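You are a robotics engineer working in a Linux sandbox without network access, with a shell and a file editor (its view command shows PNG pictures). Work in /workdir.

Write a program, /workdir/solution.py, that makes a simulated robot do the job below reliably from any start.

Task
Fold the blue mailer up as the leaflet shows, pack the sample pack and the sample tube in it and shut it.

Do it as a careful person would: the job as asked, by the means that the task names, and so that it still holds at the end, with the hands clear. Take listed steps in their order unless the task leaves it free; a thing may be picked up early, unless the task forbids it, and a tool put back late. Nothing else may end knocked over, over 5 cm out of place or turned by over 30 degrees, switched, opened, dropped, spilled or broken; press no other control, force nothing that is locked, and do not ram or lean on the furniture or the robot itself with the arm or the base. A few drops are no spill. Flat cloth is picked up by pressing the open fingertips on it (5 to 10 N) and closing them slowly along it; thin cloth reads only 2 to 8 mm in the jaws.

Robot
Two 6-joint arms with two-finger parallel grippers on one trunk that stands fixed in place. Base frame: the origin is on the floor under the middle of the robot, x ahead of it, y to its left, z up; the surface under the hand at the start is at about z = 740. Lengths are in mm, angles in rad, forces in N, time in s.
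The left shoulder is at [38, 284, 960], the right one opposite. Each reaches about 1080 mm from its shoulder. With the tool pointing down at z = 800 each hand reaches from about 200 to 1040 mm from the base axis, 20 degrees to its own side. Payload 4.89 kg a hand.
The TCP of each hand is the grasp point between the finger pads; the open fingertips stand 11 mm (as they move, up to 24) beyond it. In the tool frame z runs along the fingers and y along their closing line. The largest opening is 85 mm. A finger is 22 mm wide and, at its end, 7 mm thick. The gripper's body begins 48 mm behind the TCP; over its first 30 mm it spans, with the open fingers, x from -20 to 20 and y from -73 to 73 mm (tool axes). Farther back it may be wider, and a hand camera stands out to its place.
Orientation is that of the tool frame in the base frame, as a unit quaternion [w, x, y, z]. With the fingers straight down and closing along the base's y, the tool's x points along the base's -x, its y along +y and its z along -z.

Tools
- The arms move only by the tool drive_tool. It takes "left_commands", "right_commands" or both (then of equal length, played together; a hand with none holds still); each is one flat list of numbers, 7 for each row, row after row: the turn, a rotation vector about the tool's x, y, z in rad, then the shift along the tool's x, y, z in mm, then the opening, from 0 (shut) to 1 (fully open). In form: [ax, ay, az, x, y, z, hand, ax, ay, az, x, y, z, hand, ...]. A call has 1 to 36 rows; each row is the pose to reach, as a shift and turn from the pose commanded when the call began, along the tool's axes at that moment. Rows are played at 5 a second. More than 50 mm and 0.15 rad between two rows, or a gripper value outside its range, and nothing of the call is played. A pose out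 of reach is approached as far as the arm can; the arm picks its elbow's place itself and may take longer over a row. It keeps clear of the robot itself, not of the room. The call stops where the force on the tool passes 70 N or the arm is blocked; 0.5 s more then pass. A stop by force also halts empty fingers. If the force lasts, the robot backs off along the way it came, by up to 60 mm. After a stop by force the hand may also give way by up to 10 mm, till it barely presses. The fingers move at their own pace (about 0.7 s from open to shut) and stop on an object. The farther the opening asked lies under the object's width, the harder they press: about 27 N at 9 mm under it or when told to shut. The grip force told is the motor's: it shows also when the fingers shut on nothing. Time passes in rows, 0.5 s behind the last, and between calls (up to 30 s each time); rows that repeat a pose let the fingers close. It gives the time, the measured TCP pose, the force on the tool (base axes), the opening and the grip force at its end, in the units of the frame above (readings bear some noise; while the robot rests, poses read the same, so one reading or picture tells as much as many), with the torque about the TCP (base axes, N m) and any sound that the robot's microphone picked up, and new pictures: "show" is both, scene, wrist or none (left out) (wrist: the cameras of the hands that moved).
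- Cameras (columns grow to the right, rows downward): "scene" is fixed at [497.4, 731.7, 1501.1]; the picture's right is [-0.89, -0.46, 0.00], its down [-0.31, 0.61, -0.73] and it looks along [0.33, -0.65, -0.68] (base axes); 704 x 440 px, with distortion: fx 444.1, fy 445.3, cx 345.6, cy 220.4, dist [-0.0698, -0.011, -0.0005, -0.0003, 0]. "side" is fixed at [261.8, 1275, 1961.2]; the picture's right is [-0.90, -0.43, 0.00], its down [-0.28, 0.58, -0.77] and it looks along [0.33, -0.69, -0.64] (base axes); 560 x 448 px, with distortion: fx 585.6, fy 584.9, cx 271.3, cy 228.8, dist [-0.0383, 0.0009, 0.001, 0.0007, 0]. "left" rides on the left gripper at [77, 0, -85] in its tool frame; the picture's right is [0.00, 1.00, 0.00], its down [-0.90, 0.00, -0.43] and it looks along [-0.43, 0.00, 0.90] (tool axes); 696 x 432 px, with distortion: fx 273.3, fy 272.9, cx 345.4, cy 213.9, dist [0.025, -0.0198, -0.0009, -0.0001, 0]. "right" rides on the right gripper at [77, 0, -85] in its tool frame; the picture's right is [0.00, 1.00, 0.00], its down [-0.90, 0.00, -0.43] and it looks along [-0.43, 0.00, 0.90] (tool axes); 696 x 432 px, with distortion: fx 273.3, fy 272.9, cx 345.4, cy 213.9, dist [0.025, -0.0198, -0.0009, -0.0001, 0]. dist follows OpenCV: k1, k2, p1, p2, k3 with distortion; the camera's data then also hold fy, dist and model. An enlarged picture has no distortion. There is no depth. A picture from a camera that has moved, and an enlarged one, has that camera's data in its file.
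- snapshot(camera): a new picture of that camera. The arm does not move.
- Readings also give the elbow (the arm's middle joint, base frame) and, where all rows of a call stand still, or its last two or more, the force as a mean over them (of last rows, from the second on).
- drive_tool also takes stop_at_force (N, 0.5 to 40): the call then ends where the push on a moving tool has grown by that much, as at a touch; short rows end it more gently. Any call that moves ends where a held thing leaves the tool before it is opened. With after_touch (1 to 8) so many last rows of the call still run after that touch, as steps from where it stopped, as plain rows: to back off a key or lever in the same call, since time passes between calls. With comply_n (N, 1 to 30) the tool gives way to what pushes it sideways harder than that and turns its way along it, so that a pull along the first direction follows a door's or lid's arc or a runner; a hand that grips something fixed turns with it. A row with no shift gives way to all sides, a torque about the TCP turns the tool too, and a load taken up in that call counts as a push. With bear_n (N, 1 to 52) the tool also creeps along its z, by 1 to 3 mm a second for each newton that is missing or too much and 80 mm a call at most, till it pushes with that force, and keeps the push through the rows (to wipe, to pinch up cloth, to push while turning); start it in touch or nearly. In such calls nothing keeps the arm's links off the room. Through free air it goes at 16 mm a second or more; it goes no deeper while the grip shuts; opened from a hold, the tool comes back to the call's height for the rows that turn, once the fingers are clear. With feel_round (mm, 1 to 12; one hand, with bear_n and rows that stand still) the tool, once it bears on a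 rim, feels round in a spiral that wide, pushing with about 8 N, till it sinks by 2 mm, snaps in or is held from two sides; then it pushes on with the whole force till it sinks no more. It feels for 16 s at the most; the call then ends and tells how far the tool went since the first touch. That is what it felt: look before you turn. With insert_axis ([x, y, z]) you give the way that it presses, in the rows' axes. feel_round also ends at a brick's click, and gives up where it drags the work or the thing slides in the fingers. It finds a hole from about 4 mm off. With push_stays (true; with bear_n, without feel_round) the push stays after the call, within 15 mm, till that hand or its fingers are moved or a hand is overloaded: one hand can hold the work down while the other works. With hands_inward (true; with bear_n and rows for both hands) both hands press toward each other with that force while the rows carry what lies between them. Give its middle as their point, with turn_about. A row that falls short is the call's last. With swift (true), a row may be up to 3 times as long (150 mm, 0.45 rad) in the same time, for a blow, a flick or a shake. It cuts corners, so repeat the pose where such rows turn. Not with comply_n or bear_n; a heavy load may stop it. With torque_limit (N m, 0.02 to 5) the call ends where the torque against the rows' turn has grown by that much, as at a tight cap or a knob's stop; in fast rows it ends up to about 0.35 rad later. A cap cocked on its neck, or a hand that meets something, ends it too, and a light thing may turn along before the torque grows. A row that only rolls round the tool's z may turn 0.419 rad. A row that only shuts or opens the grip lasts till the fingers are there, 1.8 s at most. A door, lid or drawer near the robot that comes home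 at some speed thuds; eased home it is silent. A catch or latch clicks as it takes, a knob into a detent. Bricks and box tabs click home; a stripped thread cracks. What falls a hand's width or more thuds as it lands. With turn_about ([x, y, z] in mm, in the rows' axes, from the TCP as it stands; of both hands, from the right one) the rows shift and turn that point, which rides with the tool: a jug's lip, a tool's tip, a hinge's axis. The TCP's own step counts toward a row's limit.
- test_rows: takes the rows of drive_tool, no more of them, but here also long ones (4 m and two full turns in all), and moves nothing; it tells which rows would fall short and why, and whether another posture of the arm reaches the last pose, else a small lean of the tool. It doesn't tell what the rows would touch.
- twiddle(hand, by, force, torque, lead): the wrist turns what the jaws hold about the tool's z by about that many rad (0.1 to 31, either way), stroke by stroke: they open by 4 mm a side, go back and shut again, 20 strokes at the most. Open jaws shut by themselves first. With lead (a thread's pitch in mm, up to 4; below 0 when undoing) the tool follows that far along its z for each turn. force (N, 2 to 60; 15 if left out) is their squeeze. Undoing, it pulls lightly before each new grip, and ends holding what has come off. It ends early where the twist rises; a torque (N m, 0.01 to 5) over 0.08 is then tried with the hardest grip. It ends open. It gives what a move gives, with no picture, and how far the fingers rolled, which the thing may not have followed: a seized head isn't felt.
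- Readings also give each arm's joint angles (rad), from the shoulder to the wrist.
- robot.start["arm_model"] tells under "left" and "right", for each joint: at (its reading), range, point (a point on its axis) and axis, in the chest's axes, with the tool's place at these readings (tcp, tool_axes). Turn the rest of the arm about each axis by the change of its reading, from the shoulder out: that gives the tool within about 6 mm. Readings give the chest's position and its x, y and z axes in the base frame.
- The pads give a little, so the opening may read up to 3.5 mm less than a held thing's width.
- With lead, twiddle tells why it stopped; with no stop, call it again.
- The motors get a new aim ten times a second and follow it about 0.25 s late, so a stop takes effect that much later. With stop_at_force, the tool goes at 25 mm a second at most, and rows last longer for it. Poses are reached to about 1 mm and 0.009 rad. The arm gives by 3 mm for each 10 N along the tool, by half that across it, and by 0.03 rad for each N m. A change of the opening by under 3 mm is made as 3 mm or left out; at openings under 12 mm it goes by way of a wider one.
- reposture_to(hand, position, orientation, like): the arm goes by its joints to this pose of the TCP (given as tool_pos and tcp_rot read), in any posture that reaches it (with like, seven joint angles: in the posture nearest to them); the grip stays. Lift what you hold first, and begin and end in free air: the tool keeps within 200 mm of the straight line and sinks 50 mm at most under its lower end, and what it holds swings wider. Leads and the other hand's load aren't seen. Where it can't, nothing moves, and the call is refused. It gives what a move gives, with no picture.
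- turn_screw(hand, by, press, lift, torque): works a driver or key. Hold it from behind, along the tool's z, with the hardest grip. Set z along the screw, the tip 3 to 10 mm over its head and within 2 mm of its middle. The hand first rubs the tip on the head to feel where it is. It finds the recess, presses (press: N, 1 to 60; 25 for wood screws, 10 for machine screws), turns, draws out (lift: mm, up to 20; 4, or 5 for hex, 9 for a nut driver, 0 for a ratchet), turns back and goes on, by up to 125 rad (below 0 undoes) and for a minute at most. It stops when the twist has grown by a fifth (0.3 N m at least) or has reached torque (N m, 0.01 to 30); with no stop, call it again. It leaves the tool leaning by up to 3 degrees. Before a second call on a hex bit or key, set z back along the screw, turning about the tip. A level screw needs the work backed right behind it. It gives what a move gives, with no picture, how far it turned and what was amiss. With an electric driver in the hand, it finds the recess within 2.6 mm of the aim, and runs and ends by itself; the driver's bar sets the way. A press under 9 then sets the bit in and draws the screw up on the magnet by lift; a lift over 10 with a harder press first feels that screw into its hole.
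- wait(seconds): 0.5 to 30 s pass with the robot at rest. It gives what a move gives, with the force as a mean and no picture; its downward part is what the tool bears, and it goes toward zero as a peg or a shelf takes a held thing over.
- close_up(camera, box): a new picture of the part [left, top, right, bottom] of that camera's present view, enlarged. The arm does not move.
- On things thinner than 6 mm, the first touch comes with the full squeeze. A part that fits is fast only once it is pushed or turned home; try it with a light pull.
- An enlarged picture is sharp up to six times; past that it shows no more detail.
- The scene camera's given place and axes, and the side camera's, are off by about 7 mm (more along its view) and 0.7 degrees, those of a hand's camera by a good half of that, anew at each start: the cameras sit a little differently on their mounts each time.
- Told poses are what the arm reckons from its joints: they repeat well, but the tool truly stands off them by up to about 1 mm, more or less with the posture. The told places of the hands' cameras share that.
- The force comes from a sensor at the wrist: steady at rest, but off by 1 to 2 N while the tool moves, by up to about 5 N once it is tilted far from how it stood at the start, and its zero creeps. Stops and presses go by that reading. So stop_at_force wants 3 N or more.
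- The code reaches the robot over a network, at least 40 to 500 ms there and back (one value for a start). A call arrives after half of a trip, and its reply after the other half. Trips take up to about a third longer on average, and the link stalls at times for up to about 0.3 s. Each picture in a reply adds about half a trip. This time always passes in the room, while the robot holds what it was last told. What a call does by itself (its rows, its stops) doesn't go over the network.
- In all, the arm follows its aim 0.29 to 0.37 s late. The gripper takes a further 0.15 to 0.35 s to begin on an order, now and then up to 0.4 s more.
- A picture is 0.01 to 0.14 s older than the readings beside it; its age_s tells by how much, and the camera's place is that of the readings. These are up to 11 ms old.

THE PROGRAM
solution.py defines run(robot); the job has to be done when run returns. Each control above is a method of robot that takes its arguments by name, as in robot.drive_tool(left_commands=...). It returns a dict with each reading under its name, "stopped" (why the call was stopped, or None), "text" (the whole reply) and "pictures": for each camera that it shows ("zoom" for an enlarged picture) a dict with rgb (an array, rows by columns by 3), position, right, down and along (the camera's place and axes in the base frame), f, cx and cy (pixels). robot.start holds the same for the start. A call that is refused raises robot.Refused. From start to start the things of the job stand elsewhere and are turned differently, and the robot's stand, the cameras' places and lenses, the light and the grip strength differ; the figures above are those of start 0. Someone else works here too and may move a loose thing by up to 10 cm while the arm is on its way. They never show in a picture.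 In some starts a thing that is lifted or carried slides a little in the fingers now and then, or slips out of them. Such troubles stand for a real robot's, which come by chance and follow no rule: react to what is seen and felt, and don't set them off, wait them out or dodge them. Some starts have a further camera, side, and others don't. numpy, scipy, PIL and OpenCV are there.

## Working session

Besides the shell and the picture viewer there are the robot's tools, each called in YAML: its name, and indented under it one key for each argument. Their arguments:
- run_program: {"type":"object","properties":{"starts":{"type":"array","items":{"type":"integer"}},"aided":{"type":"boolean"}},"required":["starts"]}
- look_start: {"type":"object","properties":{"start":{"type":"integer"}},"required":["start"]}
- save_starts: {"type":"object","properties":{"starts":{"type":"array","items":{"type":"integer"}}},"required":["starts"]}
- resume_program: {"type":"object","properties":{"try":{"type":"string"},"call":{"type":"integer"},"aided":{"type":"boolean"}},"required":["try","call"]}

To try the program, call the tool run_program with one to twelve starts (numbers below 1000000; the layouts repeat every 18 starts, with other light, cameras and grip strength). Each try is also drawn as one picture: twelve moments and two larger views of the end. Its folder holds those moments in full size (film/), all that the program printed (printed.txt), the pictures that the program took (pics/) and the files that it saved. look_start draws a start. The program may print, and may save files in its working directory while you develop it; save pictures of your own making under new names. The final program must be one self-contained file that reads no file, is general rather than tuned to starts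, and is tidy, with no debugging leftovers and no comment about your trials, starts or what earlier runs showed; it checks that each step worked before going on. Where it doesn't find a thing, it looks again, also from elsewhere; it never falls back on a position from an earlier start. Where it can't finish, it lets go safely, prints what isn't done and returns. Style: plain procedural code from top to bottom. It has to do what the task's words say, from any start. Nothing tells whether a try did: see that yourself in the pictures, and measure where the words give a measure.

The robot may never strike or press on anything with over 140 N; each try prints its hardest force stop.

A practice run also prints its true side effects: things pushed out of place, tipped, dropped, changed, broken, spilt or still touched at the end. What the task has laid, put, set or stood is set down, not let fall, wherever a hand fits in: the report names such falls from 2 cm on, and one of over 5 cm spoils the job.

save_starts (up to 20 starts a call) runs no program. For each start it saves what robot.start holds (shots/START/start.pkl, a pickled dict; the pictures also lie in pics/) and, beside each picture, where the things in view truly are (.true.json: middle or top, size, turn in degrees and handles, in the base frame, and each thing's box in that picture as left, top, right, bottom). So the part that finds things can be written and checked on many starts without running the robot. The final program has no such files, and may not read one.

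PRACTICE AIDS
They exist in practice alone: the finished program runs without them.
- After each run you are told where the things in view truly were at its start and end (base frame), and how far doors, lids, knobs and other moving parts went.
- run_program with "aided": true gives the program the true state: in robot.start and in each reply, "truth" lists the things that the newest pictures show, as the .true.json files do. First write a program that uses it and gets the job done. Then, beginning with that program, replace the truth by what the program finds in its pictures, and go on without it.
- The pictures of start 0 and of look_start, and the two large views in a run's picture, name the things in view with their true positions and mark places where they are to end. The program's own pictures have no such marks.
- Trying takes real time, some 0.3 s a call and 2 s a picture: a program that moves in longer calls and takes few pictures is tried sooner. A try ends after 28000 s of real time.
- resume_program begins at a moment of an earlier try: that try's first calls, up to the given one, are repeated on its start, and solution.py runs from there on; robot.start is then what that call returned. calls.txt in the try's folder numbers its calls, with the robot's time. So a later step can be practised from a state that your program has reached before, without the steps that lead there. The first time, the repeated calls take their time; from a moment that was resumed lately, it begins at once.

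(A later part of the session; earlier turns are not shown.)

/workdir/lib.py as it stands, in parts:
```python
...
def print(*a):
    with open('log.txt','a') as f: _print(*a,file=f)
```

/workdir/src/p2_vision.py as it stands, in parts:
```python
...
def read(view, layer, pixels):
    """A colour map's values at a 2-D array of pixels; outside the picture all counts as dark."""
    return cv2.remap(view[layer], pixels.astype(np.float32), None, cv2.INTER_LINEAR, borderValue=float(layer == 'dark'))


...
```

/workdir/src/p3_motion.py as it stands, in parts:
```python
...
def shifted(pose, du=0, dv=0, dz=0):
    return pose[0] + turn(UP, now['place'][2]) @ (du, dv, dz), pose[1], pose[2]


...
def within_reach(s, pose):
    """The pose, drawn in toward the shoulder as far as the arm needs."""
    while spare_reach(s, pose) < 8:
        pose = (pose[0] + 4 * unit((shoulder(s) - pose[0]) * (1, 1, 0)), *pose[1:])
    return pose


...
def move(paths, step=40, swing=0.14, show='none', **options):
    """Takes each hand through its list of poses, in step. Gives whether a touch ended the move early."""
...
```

```bash
cd /workdir && sed -n 420,860p solution.py
```

```text
    With facing, it is the fingers' side that faces this way, back mm behind their end, that touches the point.
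    """
    place = now['place'] if place is None else place
    rotation = axes(z, x)
    point = point + (back - finger_length(opening)) * rotation[:, 2]
    if facing is not None:
        across = np.abs(facing @ rotation)
        point = point - vec(*facing) * (11 * across[0] + (opening / 2 + (6.5 if back < 7 else 12.5)) * across[1])
    return to_base(point, place), turn(UP, place[2]) @ rotation, opening


def shifted(pose, du=0, dv=0, dz=0):
    return pose[0] + turn(UP, now['place'][2]) @ (du, dv, dz), pose[1], pose[2]


def lifted(s, height=160):
    """The hand's present pose, raised to at least this height over the table."""
    pose = now['pose'][s]
    return within_reach(s, shifted(pose, dz=max(0, TABLE + height - pose[0][2])))


def viewpoint(s, eye, target):
    """The pose at which a hand's camera looks from eye to target, both given as if the mailer lay squarely."""
    square = (*(to_base(BLANK_MIDDLE)[:2] - (BLANK_MIDDLE[1], 0)), -90)
    along = unit(vec(*target) - eye)
    below = axes(along, DOWN)[:, 0]
    rotation = turn(UP, -90) @ axes(along + 0.24 * below, below)
    return within_reach(s, (to_base(eye, square) - rotation @ CAMERA_ON_TOOL, rotation, 85))


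def shoulder(s):
    return vec(60, -420 * s, 960)


def spare_reach(s, pose):
    """By how much the arm could stretch further at this pose."""
    z = pose[1][:, 2]
    wrist = pose[0] - 242 * z - shoulder(s)
    heading = np.arctan2(wrist[1], wrist[0]) - s * np.arcsin(134 / np.hypot(*wrist[:2]))
    ahead = vec(np.cos(heading), np.sin(heading), 0)
    wrist = wrist - 100 * unit(np.cross(z, np.cross(UP, ahead)))
    return 817 - np.hypot(wrist @ ahead, wrist[2])


def within_reach(s, pose):
    """The pose, drawn in toward the shoulder as far as the arm needs."""
    while spare_reach(s, pose) < 8:
        pose = (pose[0] + 4 * unit((shoulder(s) - pose[0]) * (1, 1, 0)), *pose[1:])
    return pose


def note(reply):
    now['reply'] = reply
    now['clicks'] += sum(line.count('click') for line in reply['text'].splitlines() if 'heard' in line)


def reading(s, name):
    return now['reply'][f'{HAND[s]}_{name}']


def adopt_measured_poses(sides=SIDES):
    for s in sides:
        rotation = Rotation.from_quat(np.roll(reading(s, 'tcp_rot'), -1)).as_matrix()
        now['pose'][s] = (vec(*reading(s, 'tool_pos')), rotation, now['pose'][s][2])


def as_row(start, pose):
    """A pose as drive_tool takes it: the turn and shift from start along its axes, and the opening."""
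    return [*Rotation.from_matrix(start[1].T @ pose[1]).as_rotvec(), *((pose[0] - start[0]) @ start[1]), pose[2] / 85]


def split_into_rows(paths, step, swing):
    longest = max(map(len, paths.values()))
    paths = {s: [now['pose'][s], *path, *path[-1:] * (longest - len(path))] for s, path in paths.items()}
    rows = []
    for i in range(longest):
        legs = {s: vec(*as_row(path[i], path[i + 1])) for s, path in paths.items()}
        count = 1 + int(max(max(np.linalg.norm(leg[:3]) / swing, np.linalg.norm(leg[3:6]) / step)
                            for leg in legs.values()))
        for share in np.arange(1, count + 1) / count:
            rows.append({s: (path[i][0] + share * (path[i + 1][0] - path[i][0]),
                             path[i][1] @ Rotation.from_rotvec(share * legs[s][:3]).as_matrix(), path[i + 1][2])
                         for s, path in paths.items()})
    return rows


def holds(s, name):
    return abs(reading(s, 'opening') - ITEMS[name]['width']) < 4.5 and reading(s, 'grasp_force') > 5


def check_load():
    """Makes sure that the pack or the tube, if one is being carried, is still in the fingers."""
    if now['held'] and not holds(*now['held']):
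        name, now['held'] = now['held'][1], None
        raise Failed(f'the {name} slipped out of the fingers')


def move(paths, step=40, swing=0.14, show='none', **options):
    """Takes each hand through its list of poses, in step. Gives whether a touch ended the move early."""
    rows, restarts = split_into_rows(paths, step, swing), 0
    while rows:
        batch, before = rows[:36], dict(now['pose'])
        commands = {HAND[s] + '_commands': [float(value) for row in batch for value in as_row(before[s], row[s])]
                    for s in batch[0]}
        note(now['robot'].drive_tool(show=show if len(rows) <= 36 else 'none', **commands, **options))
        now['pose'].update(batch[-1])
        stopped = now['reply']['stopped']
        if 'out of reach' in now['reply']['text']:
            adopt_measured_poses()
            raise Failed('a pose is out of reach')
        if not stopped:
            rows = rows[36:]
            continue
        row = re.search(r'row (\d+)', stopped)
        done = min(int(row[1]), len(batch)) - 1 if row else len(batch) - 1
        now['pose'].update(batch[done])
        adopt_measured_poses()
        if 'held thing' in stopped and restarts < 6:
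            # Card that slides off the fingers stops the arms as a lost load would; a true loss shows in the grip.
            check_load()
            rows = split_into_rows({s: [row.get(s, before[s]) for row in rows[done:]] for s in SIDES}, 49, 0.148)
            restarts += 1
        elif 'stop_at_force' in options:
            return True
        else:
            raise Failed('the arm was stopped: ' + stopped)
    return False


def set_opening(s, opening):
    move({s: [(*now['pose'][s][:2], opening)] * 2})


def wait(seconds):
    note(now['robot'].wait(seconds=seconds))


def hold_down(s, pose, other_path):
    """Presses the mailer on the table with one hand's fingertips, while the other hand goes along its path."""
    move({s: [shifted(pose, dz=130), shifted(pose, dz=12)], -s: other_path})
    move({s: [shifted(pose, dz=-7)]}, step=8)
    if reading(s, 'wrist_force')[2] < 4:
        raise Failed('the hand does not bear on the mailer')


def on_card(u, v, opening, z=DOWN, x=FRONT):
    return tips_at((u, v, 3), z, x, opening, facing=DOWN)


def back_off():
    """Lets go of whatever is pinched and draws both hands back along their fingers, as far as the trunk allows."""
    for s in SIDES:
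        position, rotation, _ = now['pose'][s]
        if position[2] < TABLE + 260:
            set_opening(s, min(85, reading(s, 'opening') + 16))
            room = np.clip((position[0] - NEAREST) / max(rotation[0, 2], 0.01), 0, 90)
            move({s: [(position - room * rotation[:, 2], *now['pose'][s][1:])]}, step=20)


# ---------------------------------------------------------------- looking

def hand_views():
    return [make_view(s, now['reply']['pictures'][HAND[s]]) for s in SIDES if HAND[s] in now['reply']['pictures']]


def measure(views, expected):
    """Fits the model to the pictures, with the named creases at any angle. Gives whether they bear it out."""
    for name in expected:
        now['play'].update({**dict.fromkeys(carried_by(name), 3), name: 6})
    for shift, swing in ((0, 0), (42, 30), (126, 60)):
        place, folds = now['place'], {**now['folds'], **expected}
        if shift:
            place = search(views, place, folds, shift, swing)
        place = fit(views, place, folds)[0]
        for name in expected:
            folds[name] = scan(views, place, folds, name)
        for _ in range(2):
            place, folds, _ = fit(views, place, folds)
        seen, total = support(views, place, folds)
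        if seen > max(0.7 * total, 150):
            now.update(place=place, folds=folds, views=views)
            return True
    return False


def expect(angles):
    """Notes the creases that are about to be bent, and the angles at which they should come to rest."""
    now['unsure'].update(angles)


def look():
    """Takes the hands to where they see the mailer, and measures how it lies and how far it is folded."""
    for u, v, z in ((230, -170, 310), (260, -80, 340), (190, -220, 360)):
        move({s: [lifted(s), viewpoint(s, (s * u, v, z), (0, 10, 40))] for s in SIDES}, show='wrist')
        adopt_measured_poses([s for s in SIDES if np.linalg.norm(reading(s, 'tool_pos') - now['pose'][s][0]) > 3.5])
        if measure(hand_views(), now['unsure']):
            now['unsure'] = {}
            return
    raise Failed('the mailer cannot be made out in the pictures')


def from_above(x, y, z=340, opening=85):
    return vec(x, y, TABLE + z), axes(DOWN, (-1, 0, 0)), opening


def survey():
    """Finds the blank and the table's edge, and learns from the blank how the hand cameras sit on their mounts."""
    now['mount'] = {s: np.zeros(6) for s in SIDES}
    for x, y in ((600, 200), (680, 260), (560, 330)):
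        move({s: [lifted(s, 300), from_above(x, -s * y)] for s in SIDES}, show='wrist')
        views = hand_views()
        place = fit(views, search(views, (x + 180, 0, 0), now['folds'], 252, 180), now['folds'])[0]
        seen, total = support(views, place, now['folds'], reach=5)
        if seen > max(0.45 * total, 130):
            break
    else:
        raise Failed('the mailer is not found')
    now['place'] = place
    for u, v, z in ((240, -108, 330), (290, 92, 340)):
        move({s: [viewpoint(s, (s * u, v, z), BLANK_MIDDLE)] for s in SIDES}, show='wrist')
        views += hand_views()
    for _ in range(2):
        place, _, now['mount'] = fit(views, place, now['folds'], mount_play=1)
    now.update(place=place, views=views, edge=find_edge(views[-2:]) or find_edge(views))
    seen, total = support(views, place, now['folds'])
    if seen < 0.8 * total or now['edge'] is None:
        raise Failed('the mailer or the edge of the table cannot be made out')


def look_for(name):
    """Finds the pack or the tube on the table: in the newest pictures, or else from above, here and there."""
    spot = find_item(now['views'], name, (now['edge'] + 250, 0), 640)
    for x, y in ((60, 340), (170, 440), (170, 230), (0, 520)):
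        if spot is None:
            move({s: [lifted(s, 320), from_above(now['edge'] + x, -s * y)] for s in SIDES}, show='wrist')
            spot = find_item(hand_views(), name, (now['edge'] + 250, 0), 700)
    if spot is None:
        raise Failed(f'the {name} is not found')
    return spot


# ---------------------------------------------------------------- handling the pack and the tube

def grasp_pose(s, name, spot, height, opening):
    """The pose with the jaws across a thing and their lowest corner at a height; it leans if the thing lies far off."""
    along = vec(*cos_sin(spot[2]), 0)
    along *= 1 if along @ (-1, -s, 0) > 0 else -1
    outward = unit((vec(*spot[:2], 0) - shoulder(s)) * (1, 1, 0))
    for lean in np.arange(0, 1.3, 0.1):
        rotation = axes(DOWN + lean * (outward + along * (along @ outward)) / 2, along)
        position = vec(*spot[:2], TABLE) - finger_length(ITEMS[name]['width']) * rotation[:, 2]
        if spare_reach(s, (position + (0, 0, 45), rotation)) > 8:
            break
    corner = np.abs(rotation[2, :2]) @ (11, opening / 2 + 6.5)
    return within_reach(s, (position + (0, 0, height + corner), rotation, opening))


def carry(s, path, **options):
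    move({s: path}, **options)
    check_load()


def pick_up(name, spot):
    """Grips a thing and lifts it a little, following it if it has been moved. Gives the hand and where it lay."""
    item = ITEMS[name]
    s, wide = (1 if spot[1] < 0 else -1), item['width'] + 28
    above = grasp_pose(s, name, spot, 130, wide)
    move({s: [lifted(s, 300), within_reach(s, shifted(above, dz=150))]})
    for _ in range(8):
        for height in (130, 32):
            move({s: [grasp_pose(s, name, spot, height, wide)]}, show='wrist')
            seen = find_item(hand_views(), name, spot, 210)
            if seen is None and coloured_share(hand_views(), name, spot, *vec(*item['colour']) / 2, 17) > 0.5:
                seen = spot
            if seen is None:
                break
            steady = np.linalg.norm((seen - spot)[:2]) < 8 and abs(wrap(2 * (seen - spot)[2])) < 12
            spot = seen
            if not steady:
                break
        else:
            move({s: [grasp_pose(s, name, spot, item['grip'], wide)]}, stop_at_force=8)
            if now['pose'][s][0][2] < grasp_pose(s, name, spot, item['grip'] + 4, wide)[0][2]:
                move({s: [grasp_pose(s, name, spot, item['grip'], item['width'] - item['squeeze'])] * 3})
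                wait(0.5)
                if holds(s, name):
                    now['held'] = (s, name)
                    carry(s, [shifted(now['pose'][s], dz=CARRY)], step=12)
                    return s, spot
                set_opening(s, wide)
        move({s: [within_reach(s, shifted(now['pose'][s], dz=max(0, above[0][2] - now['pose'][s][0][2])))]})
        if seen is None and height == 130:
            raise Failed(f'the {name} is no longer where it was')
    raise Failed(f'the {name} could not be gripped')


def set_down(s):
    """Lowers what the hand holds till it touches, lets go and lifts the hand."""
    move({s: [shifted(now['pose'][s], dz=TABLE + 14 - now['pose'][s][0][2])]}, step=4, stop_at_force=3)
    set_opening(s, min(85, reading(s, 'opening') + 16))
    now['held'] = None
    move({s: [lifted(s)]})


def footprint(name, spot, margin=0):
    half = vec(ITEMS[name]['length'], ITEMS[name]['width']) / 2 + margin
    return to_base([(a * half[0], b * half[1], 0) for a in np.linspace(-1, 1, 7) for b in (-1, 0, 1)], spot)


def free_spot(name, spot, taken):
    """The nearest place on bare table, well within reach, that keeps clear of the taken points, or None."""
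    s = 1 if spot[1] < 0 else -1
    spots = [vec(now['edge'] + x, -s * y, spot[2]) for x in range(110, 320, 20) for y in range(240, 440, 20)]
    for candidate in sorted(spots, key=lambda candidate: np.linalg.norm(candidate - spot)):
        around = footprint(name, candidate, 25)[None]
        bare = np.max([read(view, 'grey', project(view, around)) for view in now['views']], 0).min() > 70
        in_reach = np.linalg.norm(candidate[:2] - shoulder(s)[:2]) < 860
        if bare and in_reach and taken.query(footprint(name, candidate)[:, :2])[0].min() > 45:
            return candidate
    return None


def carry_aside(s, spot, target):
    position, rotation, opening = now['pose'][s]
    carry(s, [(position + (*(target - spot)[:2], 0), rotation, opening)], step=20)
    set_down(s)


def swept_points(places):
    """The ground that the blank and the hands round it cover at these places, for nearest-point queries."""
    notches = np.reshape(CORNER_PAIRS, (-1, 2)) * 1.1
    outline = np.concatenate([panel['rim'][::2, :2] for panel in PANELS.values()] + [notches])
    hands = [(s * u, v) for s in SIDES for v in range(-120, 181, 15) for u in range(150, 270 - abs(v) // 2, 15)]
    points = [to_base(np.pad(outline, ((0, 0), (0, 1))), place) for place in places]
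    return cKDTree(np.concatenate(points + [to_base(np.pad(hands, ((0, 0), (0, 1))), places[-1])])[:, :2])


def clear_the_way(name):
    """Moves the pack or the tube aside if it lies where the blank is to be slid and folded."""
    places = [now['place']]
    for _ in range(4):
        places += plan_slide(places[-1])[1]
    taken = swept_points(places)
    spot = look_for(name)
    if taken.query(footprint(name, spot)[:, :2])[0].min() > 18 or free_spot(name, spot, taken) is None:
        return
    s, spot = pick_up(name, spot)
    target = free_spot(name, spot, taken)
    carry_aside(s, spot, spot if target is None else target)
    look()


def in_box(name):
    area = coloured_share(now['views'], name, now['place'], 92, 56, 15) * 184 * 112
    return area > 0.2 * np.prod(ITEMS[name]['colour'])


def pack(name):
    """Lays the tube along the back wall, or the pack in front of it."""
    if in_box(name):
        return
    item = ITEMS[name]
    s, spot = pick_up(name, look_for(name))
    if now['pose'][s][1][2, 2] > -0.9999:
        nearer = spot + (*(130 * unit((shoulder(s)[:2] - spot[:2]))), 0)
        carry_aside(s, spot, nearer)
        s, spot = pick_up(name, nearer)
    grip = now['pose'][s][2]
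    u, v, z = item['berth']

    def over(u, v, z, lean=0, opening=grip):
        return tips_at((u, v, z), (0, *vec(*cos_sin(lean))[::-1] * (1, -1)), (s, 0, 0), opening)

    low = item['grip'] + CARRY
    beside = max(abs(to_mailer(now['pose'][s][0])[0]), 230)
    carry(s, [over(s * beside, -10, low), over(s * 215, -30, low)], step=25, show='wrist')
    seen = find_item(hand_views(), name, now['pose'][s][0], 150, lifted=CARRY)
    u = -s * u - (0 if seen is None else np.clip(to_mailer((*seen[:2], 0))[0] - s * 215, -25, 25))
    way_in = [(s * 215, -48, 94, 22), (s * 60, -48, 94, 22), (u, -36, 94, 22),
              (u, (v - 20) / 2, 62, item['lean']), (u, v, z + 16, item['lean'])]
    carry(s, [over(*point) for point in way_in], step=25)
    move({s: [over(u, v, z, item['lean'])]}, step=4, stop_at_force=4)
    set_opening(s, item['width'] + 7)
    now['held'] = None
    move({s: [over(*point, item['width'] + 7) for point in (*way_in[:1:-1], (u, -70, 190, 0))]}, step=25)
    look()
    if not in_box(name):
        raise Failed(f'the {name} is not seen in the box')


# ---------------------------------------------------------------- laying the mailer out

def lies_at(place, depth):
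    """Whether the mailer lies squarely before the robot, the middle of its base this far behind the table's edge."""
    per_degree, allowed = (4, 8) if depth == OVERHANGING else (2.5, 13)
    return abs(place[0] - now['edge'] - depth) + per_degree * abs(wrap(place[2] + 90)) < allowed and abs(place[1]) < 20


def in_notch(corner, place, gap, height, way=1):
    return tips_at((*(corner + gap * np.sign(corner)), height), DOWN, (way, 0, 0), place=place)


def plan_slide(place):
    """The notches for the left and the right hand, and the places that the blank passes in one go."""
    def reach(pair, place):
        return min(spare_reach(s, in_notch(corner, place, 5, 40)) for s, corner in zip(SIDES, pair))

    wanted = wrap(-90 - place[2])
    options = []
    for pair in CORNER_PAIRS + [pair[::-1] for pair in CORNER_PAIRS]:
        line = wrap(place[2] + 90 + np.degrees(np.arctan2(pair[1][1] - pair[0][1], pair[1][0] - pair[0][0])))
        swing = np.clip(wanted, -47 - line, 47 - line)
        if abs(line) < 52:
            cost = min(abs(wanted - swing), 25) + 0.3 * abs(wanted - swing) + 0.3 * max(abs(line), abs(line + swing))
            options.append((cost + 9 * max(0, 5 - reach(pair, place)), pair, swing))
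    _, pair, swing = min(options)
    start, goal = to_base(BLANK_MIDDLE, place)[:2], vec(now['edge'] + FOLDING + BLANK_MIDDLE[1], 0)
    if abs(wanted) > 50:
        goal[0] = max(min(goal[0], 750), now['edge'] + 100)
    path = [(*middle, place[2]) for middle in np.linspace(start, goal, int(np.linalg.norm(goal - start) / 15) + 2)]
    path += [(*goal, yaw) for yaw in place[2] + np.linspace(0, swing, int(abs(swing) / 3.5) + 2)]
    places = [place]
    for x, y, yaw in path[1:]:
        following = vec(*to_base(np.negative(BLANK_MIDDLE), (x, y, yaw))[:2], wrap(yaw))
        if reach(pair, following) < min(5, reach(pair, places[-1])):
            break
        places.append(following)
    return np.array(pair), places


def cage_path(s, corner, places):
    """One hand's poses for a slide: down into its notch, along the table with the blank, and out again."""
    midway = places[0][2] + wrap(places[-1][2] - places[0][2]) / 2
    way = 1 if vec(*cos_sin(midway)) @ (-1, -0.3 * s) > 0 else -1
    track = [(places[0], 10)] + [(place, 0) for place in places]
    ahead = np.array([in_notch(corner, *stage, 0)[0][0] for stage in track]) - now['edge']
    # The fingertip bears lightly on the table, lest it ride up on the card; but it must clear the edge to come onto it.
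    heights = [1.6 if x < 2 and ahead[i:].max() > x + 3 else -1.2 for i, x in enumerate(ahead)]
    stages = [(*track[0], height) for height in (150, 40, 14)]
    stages += [(*stage, height) for stage, height in zip(track, heights)]
```

```bash
cd /workdir && sed -n 860,1301p solution.py
```

```text
    stages += [(*stage, height) for stage, height in zip(track, heights)]
    stages += [(places[-1], 0, 6), (places[-1], 5, 40)]
    poses = [in_notch(corner, *stage, way) for stage in stages]
    return [within_reach(s, poses[0]), *poses[1:]]


def lay_out_blank():
    """Slides and turns the flat blank, caged between two fingertips, till its front wall overhangs the table's edge."""
    for _ in range(9):
        if lies_at(now['place'], FOLDING):
            break
        pair, places = plan_slide(now['place'])
        paths = {s: cage_path(s, corner, places) for s, corner in zip(SIDES, pair)}
        move({s: paths[s][:3] for s in SIDES}, show='wrist')
        seen, total = support(hand_views(), now['place'], now['folds'], reach=14)
        if seen > 0.7 * total:
            move({s: paths[s][3:5] for s in SIDES}, step=6)
            if not move({s: paths[s][5:-2] for s in SIDES}, step=16, stop_at_force=16):
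                move({s: paths[s][-2:] for s in SIDES}, step=20)
                now['place'] = places[-1]
        look()
    if not lies_at(now['place'], FOLDING):
        raise Failed('the blank does not come to lie at the edge of the table')


def slide_box(depth):
    """Takes the box by its front wall, draws that upright and slides the box to this depth behind the table's edge."""
    def grip(wall, radius, opening, place=None):
        rise = vec(0, *vec(*cos_sin(wall)) * (-1, 1))
        return tips_at(vec(30, -61.4, 1.5) + radius * rise, -rise, (1, 0, 0), opening, place=place)

    goal = vec(now['edge'] + depth, 0, -90)
    wall = np.clip(now['folds']['front wall'] + 2, 70, 88)
    expect({'front wall': 85})
    move({1: [grip(wall, 150, 36), grip(wall, 42, 36)], -1: [parked(-1)]})
    move({1: [grip(wall, 42, 0)] * 2})
    if not 1.5 < reading(1, 'opening') < 7:
        raise Failed('the front wall is not in the fingers')
    move({1: [grip(88, 42, 0), grip(88, 42, 0, goal)]}, step=25)
    set_opening(1, 30)
    move({1: [grip(88, 130, 30, goal)]})
    now['place'] = goal
    look()


def bring_box_to(depth):
    for _ in range(3):
        if not lies_at(now['place'], depth):
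            slide_box(depth)
    if not lies_at(now['place'], depth):
        raise Failed('the box does not come to lie where it should')


def packing_depth():
    """As far behind the edge as the arms still work well, so that nothing that slips can fall off the table."""
    return np.clip(716 - now['edge'], FOLDING, 135)


def parked(s):
    return tips_at((s * 300, -40, 200), (-s * 0.3, 0, -1), FRONT, 85)


# ---------------------------------------------------------------- folding

def require(crease, lowest, highest=120):
    if not lowest <= now['folds'][crease] <= highest:
        raise Failed(f"the {crease} stays at {now['folds'][crease]:.0f} degrees")


def behind_front(angle, radius, hinge, u, z):
    """Shut fingers against the underside of what lies in front of a crease at v = hinge and is raised by an angle."""
    cos, sin = cos_sin(angle)
    facing = vec(0, sin, cos)
    point = vec(u, hinge - radius * cos, 1.5 + radius * sin) - 1.5 * facing
    return tips_at(point, z, DOWN, facing=facing, back=np.interp(angle, (15, 35), (6, 0)))


def crease_back_wall():
    """Holds the back wall down and lifts all that lies before it, so that the lid then stands off the table."""
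    def lever(angle):
        return behind_front(angle, 174, 61.4, -25, (0.4, 0.87, -0.42))

    if now['folds']['back wall'] > 19:
        return
    if now['folds']['back wall'] < 4:
        lay_out_blank()
    holder = on_card(-20, 98, 50, (-0.1, -0.1, -1), (1, 1, 0))
    expect({'back wall': 26})
    hold_down(1, holder, [shifted(lever(0), 0, -45, 110), shifted(lever(0), 0, -45, -12)])
    move({-1: [shifted(lever(0), dz=-10), *map(lever, range(0, 71, 10))]}, step=30)
    move({-1: [*map(lever, range(60, -1, -15)), shifted(lever(0), 0, -5, -10), shifted(lever(0), 0, -45, -10)]})
    move({1: [shifted(holder, dz=20)]}, step=5)
    move({1: [shifted(holder, 20, -85, 60)]}, step=20)
    move({1: [shifted(holder, 20, -92, 1), shifted(holder, 20, -92, 1), shifted(holder, 20, -92, 30)]}, step=12)
    look()
    require('back wall', 19)


def behind_back(angle, radius, u, z, back=0):
    """Shut left fingers against the outside of the back wall, the lid or the tuck flap, raised by an angle."""
    cos, sin = cos_sin(angle)
    rise, facing = vec(0, cos, sin), vec(0, -sin, cos)
    return tips_at(vec(u, 61.4, 1.5) + radius * rise - 1.5 * facing, z, -rise, facing=facing, back=back)


def under_tuck(angle):
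    return behind_back(angle, 202, -87.5, (0.8, np.interp(angle, (25, 90), (0.3, 0)), -0.58), back=16)


def fold_back_wall():
    """Raises the back wall by the far end of the lid, then presses the wall itself well past upright."""
    start = np.clip(now['folds']['back wall'] - 11, 12, 64)
    beside = shifted(under_tuck(start), -75, -20, 10)
    expect({'back wall': 84})
    hold_down(1, on_card(0, -28, 70, (0, 0.76, -0.65)), [shifted(beside, -30, -40, 130), beside])
    steep = (0.4, -0.25, -0.88)
    over = [behind_back(*stage, steep) for stage in ((120, 200, -68), (126, 125, -56), (135, 54, -45))]
    move({-1: [*map(under_tuck, np.linspace(start, 110, 10)), *over]}, step=30)
    move({-1: [behind_back(angle, 54, -45, steep) for angle in (144, 153)]}, step=8)
    wait(8)
    eased = [behind_back(144, 54, -45, steep), *over[::-1], *map(under_tuck, (110, 95, 80, 70))]
    move({-1: [*eased, shifted(eased[-1], -80)]}, step=30)
    move({1: [shifted(now['pose'][1], 0, -40, 80)]})
    look()
    require('back wall', 77, 95)


def fold_front_wall():
    """Lifts the front wall from under its overhanging edge and presses it well past upright."""
    def push(angle):
        return behind_front(angle, 51, -61.4, -30, (0.4, 0.87, -np.interp(angle, (20, 120), (0.42, 0.9))))

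    start = np.clip(now['folds']['front wall'] - 15, 0, 60)
    expect({'front wall': 85})
    hold_down(1, on_card(15, 16, 70), [shifted(push(start), -20, -60, 110), shifted(push(start), 0, -45, -12)])
    move({-1: [shifted(push(start), 0, -start / 6, -10), *map(push, np.linspace(start, 156, 12))]}, step=20)
    wait(8)
    move({-1: [*map(push, (135, 115, 95, 75, 62)), shifted(push(62), 0, -30, 20)]})
    look()
    require('front wall', 77, 95)


def fold_ears(s):
    """Sweeps the two ears of one side round, low down, till they lie almost flat against their walls."""
    def push(end, angle):
        (cos_wall, sin_wall), (cos, sin) = cos_sin(82), cos_sin(angle)
        rise, inward, outward = vec(0, end * cos_wall, sin_wall), vec(0, -end * sin_wall, cos_wall), vec(s, 0, 0)
        facing = cos * inward - sin * outward
        point = vec(s * 100, end * 61.4, 1.5) + 17 * rise + 43 * (cos * outward + sin * inward) - 1.5 * facing
        cos_turn, sin_turn = cos_sin(np.interp(angle, (0, 70, 165), (-8, 0, 38)))
        slant = (-s * cos_turn, end * sin_turn, -np.interp(angle, (70, 165), (1.1, 1.5)))
        return tips_at(point, slant, DOWN, facing=facing)

    ears = {-1: f'{HAND[s]} front ear', 1: f'{HAND[s]} back ear'}
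    ends = [end for end in ears if now['folds'][ears[end]] < EAR_UP]
    expect({ears[-1]: 76, ears[1]: 90})
    for end in ends:
        start = np.clip(now['folds'][ears[end]] - 20, 0, 40)
        behind = shifted(push(end, start), dv=end * 28 * (1 - start / 60))
        if end == ends[0]:
            hold_down(-s, on_card(-s * 15, -4, 36, (s * 0.25, 0, -1), (-s, 0, 0)), [shifted(behind, s * 50, 0, 130)])
        sweep = [push(end, angle) for angle in np.linspace(start, 163, 9)]
        move({s: [shifted(behind, s * 50, 0, 30), behind, *sweep]}, step=25)
        wait(4)
        move({s: [*(push(end, angle) for angle in (140, 115, 90, 70)), shifted(push(end, 70), s * 60, 0, 30)]})
    look()
    for ear in ears.values():
        require(ear, EAR_UP)


def fork(s, u, v, z, slope, opening):
    """Jaws that point inward and down by a slope, one above the other, with the outer fingertip at (u, v, z)."""
    cos, sin = cos_sin(slope)
    return tips_at(vec(s * u, v, z) + vec(-s * sin, 0, cos) * opening / 2, (-s * cos, 0, -sin), FRONT, opening)


def fork_behind_side(s, angle, radius, v, slope, opening):
    cos, sin = cos_sin(angle)
    return fork(s, 103.2 + radius * cos + 2 * sin, v, 1.5 + radius * sin - 2 * cos, slope, opening)


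def crease_side(s):
    """Bends the two creases of a side that would else stay straight: at the foot and at the top of the outer wall."""
    def pinch(wall, top, opening=0, depth=1.8):
        cos, sin = cos_sin(wall + top)
        u, z = vec(103.2, 1.5) + 63.2 * vec(*cos_sin(wall)) + depth * vec(cos, sin)
        return tips_at((s * u, 0, z), (-s * cos, 0, -sin), FRONT, opening)

    outer, top = f'{HAND[s]} outer wall', f'{HAND[s]} wall top'
    bring_box_to(OVERHANGING)
    wall = max(36, now['folds'][outer])
    holder = on_card(-s * 40, 4, 24)
    expect({outer: 42, top: 54})
    if now['folds'][outer] < 20:
        hold_down(-s, holder, [fork(s, 260, -48, z, slope, 36) for z, slope in ((130, 45), (50, 36), (-2, 36))])
        lift = [fork_behind_side(s, angle, 112, v, 36, 36) for angle, v in ((5, -48), (15, -42), (25, -15), (36, 0))]
        move({s: [fork(s, 245, -48, -12, 36, 36), fork(s, 220, -48, -12, 36, 36), *lift]}, step=15)
    else:
        hold_down(-s, holder, [pinch(wall, now['folds'][top], 40, 120), pinch(wall, now['folds'][top], 40, 45)])
    move({s: [pinch(wall, 0, 13, 45)] * 2})
    move({s: [pinch(wall, 0, 13)]}, step=15)
    move({s: [pinch(wall, 0)] * 2})
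    if not 1.5 < reading(s, 'opening') < 7:
        raise Failed(f'the {HAND[s]} inner wall is not in the fingers')
    move({s: [pinch(angle, 0) for angle in (50, 65, 78, 89)]})
    move({-s: [shifted((*holder[:2], 34), dz=15), shifted(holder, dz=110), parked(-s)]})
    move({s: [pinch(*angles) for angles in ((75, 25), (62, 50), (52, 75), (42, 98))]})
    wait(5)
    move({s: [pinch(44, 75), pinch(46, 58)]})
    set_opening(s, 30)
    move({s: [pinch(46, 58, 30, 100)]})
    look()
    require(outer, 28, 60)
    require(top, 38, 75)


def right_back_wall():
    """Tips the back wall forward again after the work on the ears has pushed it back."""
    beside = shifted(under_tuck(64), -90)
    expect({'back wall': 84})
    hold_down(1, on_card(45, -4, 24), [shifted(beside, -30, -90, 50), beside])
    move({-1: [*map(under_tuck, (64, 76, 91, 80)), shifted(under_tuck(80), -90)]}, step=30)
    look()


def close_side(s):
    """Raises the outer wall, rolls the inner wall over the ears and presses it home till its two tabs click."""
    def jaws(z, slope, opening):
        return fork(s, 104.7, -4, z, slope, opening)

    def astride(z):
        return tips_at((s * 94, -4, z), opening=42)

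    outer, top, inner = (f'{HAND[s]} {part}' for part in ('outer wall', 'wall top', 'inner wall'))
    bring_box_to(packing_depth())
    if now['folds']['front wall'] < 81:
        slide_box(packing_depth())
    if now['folds']['back wall'] < 81:
        right_back_wall()
    now['clicks'] = 0
    holder = on_card(-s * 48, -4, 24)
    expect({outer: 90, top: 90, inner: 90})
    if now['folds'][outer] < 80:
        hold_down(-s, holder, [fork(s, 240, -4, 150, 60, 46), fork(s, 215, -4, 48, 34, 46)])
        move({s: [fork(s, 150, -4, 46, 34, 46), jaws(54, 34, 46)]}, step=10)
        move({s: [jaws(53, 50, 42), jaws(52, 66, 37)]}, step=8, swing=0.07)
        move({s: [jaws(46, 80, 32), jaws(36, 90, 28), jaws(24, 90, 29)]}, step=6, swing=0.07)
        if reading(s, 'opening') > 38:
            raise Failed(f'the {inner} does not roll over')
    else:
        hold_down(-s, holder, [astride(140), astride(80)])
    for tightest, depth in ((9.6, 56), (9.0, 54), (8.4, 52)):
        if now['pose'][s][0][2] > TABLE + 70:
            move({s: [astride(80)] * 2 + [astride(24)]}, step=15)
        move({s: [jaws(13, 90, 30)]}, step=8)
        for opening in (24, 18, 14, 10.3, 9.3, 8.3, 7):
            if reading(s, 'opening') > tightest and now['clicks'] < 2:
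                move({s: [jaws(13, 90, opening)] * 2})
        wait(1)
        move({s: [tips_at((s * 99.8, -4, 13), opening=24)] * 2})
        move({s: [tips_at((s * 99.8, -4, 85), opening=24)]})
        move({s: [tips_at((s * 97, -4, 85))] * 2 + [tips_at((s * 97, -4, 70))]})
        move({s: [tips_at((s * 97, -4, depth))]}, step=4)
        move({s: [tips_at((s * 97, -4, 85))]})
        if now['clicks'] >= 2:
            break
    clicks = now['clicks']
    look()
    require(outer, 84, 96)
    if clicks < 2:
        raise Failed(f'the tabs of the {inner} do not click home')
    for name in (outer, top, inner, f'{HAND[s]} front ear', f'{HAND[s]} back ear'):
        now['folds'][name], now['play'][name] = 90, 0


def fold_wing(s):
    """Pushes a wing of the lid round, then takes lid and wing between the jaws and squeezes the wing flat."""
    def push(angle):
        cos, sin = cos_sin(angle)
        facing = vec(-s * sin, -cos, 0)
        return tips_at(vec(s * 92, 59, 118) + 37 * vec(s * cos, -sin, 0) - 1.5 * facing, slant, DOWN, facing=facing)

    def astride(u, opening, gap):
        return tips_at((s * (u + 6.6), 62.9 + gap - opening / 2, 118), slant, DOWN, opening)

    wing, slant = f'{HAND[s]} wing', (-s * 0.8, 0, -0.6)
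    bring_box_to(packing_depth())
    start = np.clip(now['folds'][wing] - 15, 0, 60)
    leaning_back = max(0, 2.1 * (90 - now['folds']['back wall']) - now['folds']['lid'])
    behind = shifted(push(start), dv=20 * (1 - start / 60) + leaning_back)
    expect({wing: 100})
    hold_down(-s, on_card(-s * 18, -24, 44), [shifted(behind, s * 90, -50, 50), shifted(behind, s * 60, 0, 30)])
    move({s: [behind, *map(push, np.linspace(start, 72, 6))]}, step=20)
    move({s: [astride(102, 42, 7)] * 2})
    move({s: [astride(88, 42, 7), astride(70, 38, 5), astride(54, 32, 3)]}, step=15)
    move({s: [astride(54, 24, 1), astride(54, 9.5, 0), astride(54, 9.5, 0)]})
    wait(3)
    way_out = ((54, 26, 2), (58, 36, 4), (80, 44, 6), (110, 44, 6), (170, 44, 6))
    move({s: [astride(*stage) for stage in way_out]}, step=25)
    look()
    require(wing, 92)


def on_rim(s):
    return tips_at((s * 108, -8, 64.2), (-s * 0.42, 0, -0.907), (s, 0, 0), 40)


def along_lid(angle):
    """The way that the lid, or a flap on it, leads when it is tipped forward from upright by an angle."""
    cos, sin = cos_sin(angle)
    return vec(0, -sin, cos)


def on_tuck(lid, tuck, opening=0, back=0):
    """Jaws that take the tuck flap between them from its free edge; the wrist cannot point far above level."""
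    point = vec(25, 61.4, 64.5) + 119.6 * along_lid(lid) + 22 * along_lid(lid + tuck)
    way = along_lid(min(lid + tuck, 96 - lid / 4))
    return tips_at(point + back * way, -0.9 * way - (0.42, 0, 0), (1, 0, 0), opening)


def bend_by_tuck(bent, seconds, rest):
    """Pinches the tuck flap, bends lid and flap to a pair of angles for a while, and lets go of them at rest."""
    lid, tuck = now['folds']['lid'] + now['folds']['back wall'] - 90, now['folds']['tuck']
    wide, detour = (30, (90, -90, 0)) if lid < 20 else (44, (0, 0, 90))
    before = on_tuck(lid, tuck, wide, 88)
    expect({'lid': rest[0], 'tuck': rest[1] - 5})
    hold_down(-1, on_rim(-1), [shifted(before, *detour), before, on_tuck(lid, tuck, wide, 58)])
    move({1: [on_tuck(lid, tuck, wide)]})
    move({1: [on_tuck(lid, tuck)] * 2})
    if not 1.5 < reading(1, 'opening') < 7:
        raise Failed('the tuck flap is not in the fingers')
    move({1: [on_tuck(*angles) for angles in np.linspace((lid, tuck), bent, 7)[1:]]})
    if seconds:
        wait(seconds)
    move({1: [on_tuck(*angles) for angles in np.linspace(bent, rest, 4)[1:]]})
    set_opening(1, 30)
    move({1: [on_tuck(*rest, 30, 68)]})
    look()


def fold_tuck():
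    """Bends the tuck flap to a right angle, no more: its spring is what keeps the lid shut."""
    bring_box_to(packing_depth())
    bend_by_tuck((-2, 96), 0, (-1, 52))
    require('tuck', 35, 70)


def shut_lid():
    """With a finger each on lid and tuck flap, tips the lid over and steers the flap in behind the front wall."""
    def astride(lid, tuck, opening, slope):
        outside, closing = along_lid(lid + tuck - 90), along_lid(slope - 90)
        point = hinge + 119.6 * along_lid(lid) + 34 * along_lid(lid + tuck)
        point += outside * (1.5 + 6.5 * max(0, closing @ outside))
        return tips_at(point + closing * opening / 2, -along_lid(slope), (1, 0, 0), opening)

    def on_lid(lid):
        """The back finger stays on its spot of the lid, and the hand rolls about it to lift the front finger clear."""
        slope = np.interp(lid, (68, 72, 78, 84, 90), (31, 22, 10, 0, -6))
        point = hinge + 84 * along_lid(lid) + 1.5 * along_lid(lid - 90) - along_lid(slope - 90) * 43 / 2
        return tips_at(point, -along_lid(slope), (1, 0, 0), 43)

    hinge = vec(-10, 61.4, 64.5)
    stages = [(2, 55, 48, 0), (5, 70, 48, 0), (10, 85, 48, 0), (20, 95, 48, 0), (35, 104, 46, 5),
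              (48, 112, 43, 14), (57, 116, 42, 22), (63, 116, 42, 28), (68, 112, 43, 31)]
    if 30 < now['folds']['lid'] < 66:
        # A lid that hangs half shut would sink under the finger before the flap has turned in; it is bent back first.
        bend_by_tuck((-30, 58), 8, (10, 58))
        require('lid', -10, 30)
    if now['folds']['lid'] < 10:
        bring_box_to(packing_depth())
    lid = now['folds']['lid'] - 4
    first = astride(lid, now['folds']['tuck'], 52, 0) if lid < 30 else on_lid(lid)
    expect({'lid': 90, 'tuck': 90})
    hold_down(-1, on_rim(-1), [shifted(first, 90, -90, 70), shifted(first, dz=60), shifted(first, dz=8)])
    for stage in stages:
        if lid < min(stage[0], 30):
            move({1: [astride(*stage)]}, step=10)
    move({1: [on_lid(angle) for angle in (72, 78, 84, 90, 93) if angle > lid]}, step=8, swing=0.08)
    wait(8)
    move({1: [shifted(on_lid(90), dz=100)]})
    now['folds']['tuck'] = 90
    look()
    if now['folds']['lid'] > 70:
        now['folds']['lid'] = lid_by_its_print(now['views'])
    require('lid', 87)


# ---------------------------------------------------------------- the job

STEPS = [('find the mailer', survey),
         ('clear the tube out of the way', clear_the_way, TUBE),
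         ('clear the pack out of the way', clear_the_way, PACK),
         ('lay the blank out', lay_out_blank),
         ('crease the back wall', crease_back_wall),
         ('fold the back wall up', fold_back_wall),
         ('fold the front wall up', fold_front_wall),
         ('fold the left ears in', fold_ears, -1),
         ('fold the right ears in', fold_ears, 1),
         ('crease the left side', crease_side, -1),
         ('crease the right side', crease_side, 1),
         ('close the left side', close_side, -1),
         ('close the right side', close_side, 1),
         ('fold the left wing', fold_wing, -1),
         ('fold the right wing', fold_wing, 1),
         ('pack the tube', pack, TUBE),
         ('pack the pack', pack, PACK),
         ('fold the tuck flap', fold_tuck),
         ('shut the lid', shut_lid)]


def recover():
    """After a step went wrong: sets down what is held, gets the hands clear and sees how things stand."""
    for action in (let_go, back_off, look):
        try:
            action()
        except (Failed, now['robot'].Refused) as trouble:
            print(f'while getting clear: {trouble}')


def let_go():
    if now['held']:
        set_down(now['held'][0])


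def run(robot):
    now.clear()
    now.update(robot=robot, reply=robot.start, clicks=0, held=None, unsure={}, place=vec(760, 0, -90), views=[],
               folds=dict.fromkeys(CREASES, 0.0), play=dict.fromkeys(CREASES, 0),
               pose={s: (None, None, 85) for s in SIDES})
    adopt_measured_poses()
    for number, (what, step, *arguments) in enumerate(STEPS):
        for _ in range(ATTEMPTS):
            try:
                step(*arguments)
                break
            except (Failed, robot.Refused) as trouble:
                print(f'{what}: {trouble}')
                recover()
        else:
            print('Not done: ' + ', '.join(left[0] for left in STEPS[number:]) + '.')
            return
    print('The mailer is folded, packed and shut.')
```

```bash
cd /workdir && cat dry.py; echo ------; cat dry_tail.py; echo -----; cat fin.py; ls
```

```text
import numpy as np, kin, glob
exec(''.join(open(f).read() for f in sorted(glob.glob('src/p?_*.py')))+open('dry_tail.py').read())
worst={}
for c in CASES:
    for tag,s,p in dry_run(*c):
        k=kin.ik(HAND[s],p[0],p[1]); w=worst.setdefault((tag,s),dict(x=9e9,q3=0,slack=9e9,s5=9,r=9e9))
        x=min(k['W2'][0],k['W1'][0],k['W'][0])
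        if x<w['x']: w.update(x=x,at=np.round(p[0]).astype(int).tolist())
        w['q3']=max(w['q3'],k['q'][2]); w['slack']=min(w['slack'],k['slack']); w['s5']=min(w['s5'],abs(np.sin(k['q'][4])))
for (tag,s),w in worst.items():
    if w['x']<370 or w['q3']>2.45 or w['slack']<15 or w['s5']<.25: print(tag,s,{k:(round(float(v),2) if k!='at' else v) for k,v in w.items() if k!='r'})
------

def dry_run(edge, dx, y, dyaw):
    """all rows of steps 4.. with the box always at the given offset from its goal"""
    import sys
    G = globals(); saved = dict(G); rec = []
    def move_(paths, step=40, swing=0.14, show='none', **o):
        f = sys._getframe(1)
        while f.f_code.co_name in ('hold_down', 'set_opening', 'carry', 'look'): f = f.f_back
        tag = f'{f.f_code.co_name}:{f.f_lineno}'
        for row in split_into_rows(paths, step, swing):
            for s, p in row.items(): rec.append((tag, s, p))
            now['pose'].update(row)
        now['clicks'] += 1
    def measure_(views, expected):
        now['folds'].update(expected)
        if abs(now['place'][1]) < 1e-6: now['place'] = now['place'] + np.array([dx, y, dyaw]) * ((1, 1, 1) if now['place'][0] > edge + 30 else (.6, 1, .38))
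        return True
    packed = set()
    def in_box_(n): r = n in packed; packed.add(n); return r
    G.update(move=move_, measure=measure_, wait=lambda s: None, adopt_measured_poses=lambda *a: None, hand_views=lambda: [], holds=lambda *a: True,
             reading=lambda s, n: {'opening': 3, 'wrist_force': (0, 0, 9), 'tool_pos': now['pose'][s][0]}[n], in_box=in_box_, lid_by_its_print=lambda v: 90,
             find_item=lambda v, n, c, sp, lifted=0: None if lifted else vec(edge + 110, 260 * (1 if n == PACK else -1), 40))
    keep = dict(now)
    now.update(clicks=0, held=None, unsure={}, edge=edge, place=vec(edge + 80 + dx, y, -90 + dyaw), views=[], folds=dict.fromkeys(CREASES, 0.0), play=dict.fromkeys(CREASES, 0))
    now['pose'] = {s: viewpoint(s, (s * 230, -170, 310), (0, 10, 40)) for s in SIDES}
    for what, step, *a in STEPS[4:]:
        step(*a)
        if step is fold_ears and a == [1]: right_back_wall()
    now.clear(); now.update(keep); G.update(saved)
    return rec
CASES = [(579, -12.5, 19.5, 0), (579, -12.5, -19.5, 0), (579, 0, 19.5, 5), (579, 0, 19.5, -5), (579, 0, -19.5, 5), (579, 0, -19.5, -5), (584, 12.5, 19.5, 0), (634, 12.5, -19.5, 0), (634, 12.5, 19.5, 0)]
-----
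import glob,sys,os
from PIL import Image,ImageDraw
runs=sorted(glob.glob(f'runs/{sys.argv[1]}_start*'))
W,H=232,170; cols=6
o=Image.new('RGB',(cols*W,(len(runs)+2)//3*H))
for i,r in enumerate(runs):
    P=sorted(glob.glob(r+'/pics/*_right.png'))
    for j,p in enumerate((P[-3],P[-1])):
        m=Image.open(p).crop((190,40,530,290)).resize((W,H)); ImageDraw.Draw(m).text((3,3),r.split('start')[1],fill=(255,0,0)); o.paste(m,((i%3*2+j)*W,i//3*H))
o.save('pics/fin.png')
__pycache__
a0.py
a1.py
a2.py
a3.py
a4.py
a5.py
cmd.pkl
dry.py
dry_tail.py
fin.py
final_036.py
final_037.py
kin.py
lg.sh
lg2.sh
lib.py
m1.py
m2.py
m3.py
m4.py
m5.py
m6.py
mk.sh
ms.py
mysim.py
pics
q4.py
real.py
runs
shots
solution.py
src
start0
states
steps.py
t.py
tmp1.py
vis.py
vt.py
vt10.py
vt2.py
vt3.py
vt4.py
vt5.py
vt6.py
vt7.py
vt8.py
vt9.py
```

```bash
cd /workdir && python fin.py 037
```

```text
(no output)
```

View /workdir/pics/fin.png

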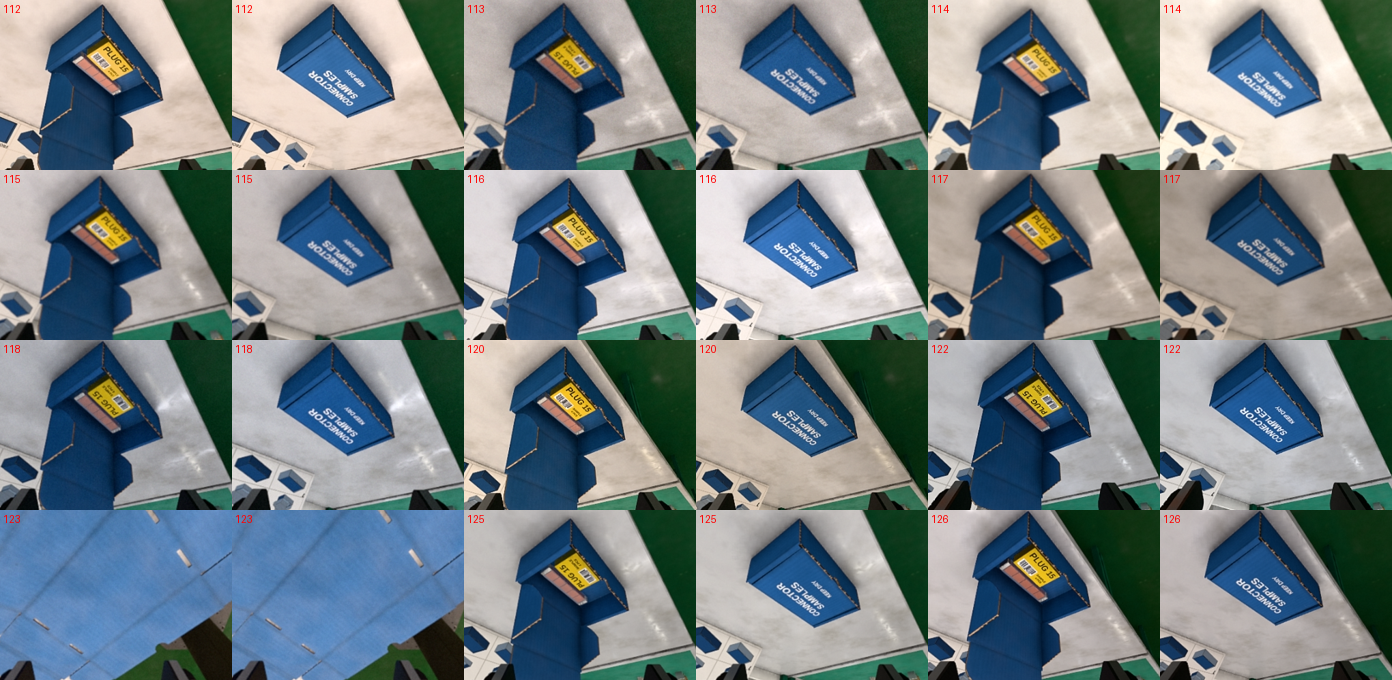

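```bash
cd /workdir && python - <<'E'
import re
p='src/p4_*.py'
import glob
for f in sorted(glob.glob('src/p?_*.py')):
    t=open(f).read(); o=t
    t=t.replace("move({s: [shifted(pose, dz=130), shifted(pose, dz=12)], -s: other_path})",
                "move({s: [within_reach(s, shifted(pose, dz=130)), shifted(pose, dz=12)], -s: other_path})")
    if t!=o: open(f,'w').write(t); print('changed',f)
E
python dry.py; grep -n "hold_down(-1, on_rim(-1)" src/*.py
```

```text
changed src/p3_motion.py
crease_back_wall:948 1 {'x': 400.37, 'q3': 2.08, 'slack': 8.76, 's5': 0.91, 'at': [563, -147, 1011]}
crease_back_wall:948 -1 {'x': 237.41, 'q3': 2.48, 'slack': 374.87, 's5': 0.9, 'at': [474, 51, 817]}
crease_back_wall:949 -1 {'x': 259.34, 'q3': 2.27, 'slack': 335.51, 's5': 0.96, 'at': [496, 51, 726]}
crease_back_wall:950 -1 {'x': 237.41, 'q3': 2.27, 'slack': 356.64, 's5': 0.95, 'at': [474, 51, 727]}
crease_back_wall:954 -1 {'x': 237.41, 'q3': 2.48, 'slack': 350.79, 's5': 0.9, 'at': [474, 51, 762]}
fold_back_wall:974 1 {'x': 357.03, 'q3': 2.21, 'slack': 266.61, 's5': 0.86, 'at': [583, -73, 941]}
fold_back_wall:982 1 {'x': 323.33, 'q3': 2.07, 'slack': 281.48, 's5': 0.84, 'at': [566, -20, 835]}
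fold_back_wall:983 1 {'x': 323.33, 'q3': 2.24, 'slack': 307.86, 's5': 0.84, 'at': [566, -20, 868]}
fold_front_wall:994 -1 {'x': 221.77, 'q3': 2.54, 'slack': 386.17, 's5': 0.9, 'at': [459, 76, 847]}
fold_front_wall:995 -1 {'x': 251.99, 'q3': 2.28, 'slack': 319.13, 's5': 0.96, 'at': [489, 56, 726]}
fold_front_wall:997 -1 {'x': 267.99, 'q3': 2.36, 'slack': 329.77, 's5': 0.98, 'at': [501, 58, 814]}
fold_front_wall:998 -1 {'x': 267.99, 'q3': 2.42, 'slack': 350.79, 's5': 0.9, 'at': [501, 58, 835]}
slide_box:894 1 {'x': 330.15, 'q3': 2.22, 'slack': 187.09, 's5': 0.93, 'at': [494, -148, 1009]}
slide_box:894 -1 {'x': 328.21, 'q3': 2.25, 'slack': 254.07, 's5': 0.92, 'at': [498, 182, 1013]}
slide_box:902 -1 {'x': 324.48, 'q3': 2.24, 'slack': 254.07, 's5': 0.91, 'at': [498, 142, 1022]}
slide_box:902 1 {'x': 324.48, 'q3': 2.24, 'slack': 203.73, 's5': 0.91, 'at': [498, -142, 1022]}
crease_side:1054 1 {'x': 330.47, 'q3': 2.27, 'slack': 178.42, 's5': 0.63, 'at': [496, -175, 1008]}
crease_side:1054 -1 {'x': 330.56, 'q3': 2.24, 'slack': 178.42, 's5': 0.63, 'at': [502, 151, 1008]}
crease_side:1071 -1 {'x': 315.74, 'q3': 2.27, 'slack': 187.7, 's5': 0.91, 'at': [490, 162, 1022]}
crease_side:1071 1 {'x': 315.74, 'q3': 2.27, 'slack': 187.7, 's5': 0.91, 'at': [490, -162, 1022]}
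shut_lid:1233 1 {'x': 451.3, 'q3': 1.92, 'slack': -8.42, 's5': 0.93, 'at': [613, -153, 1025]}
src/p5_steps.py:378:    hold_down(-1, on_rim(-1), [shifted(before, *detour), before, on_tuck(lid, tuck, wide, 58)])
src/p5_steps.py:425:    hold_down(-1, on_rim(-1), [shifted(first, 90, -90, 70), shifted(first, dz=60), shifted(first, dz=8)])
```

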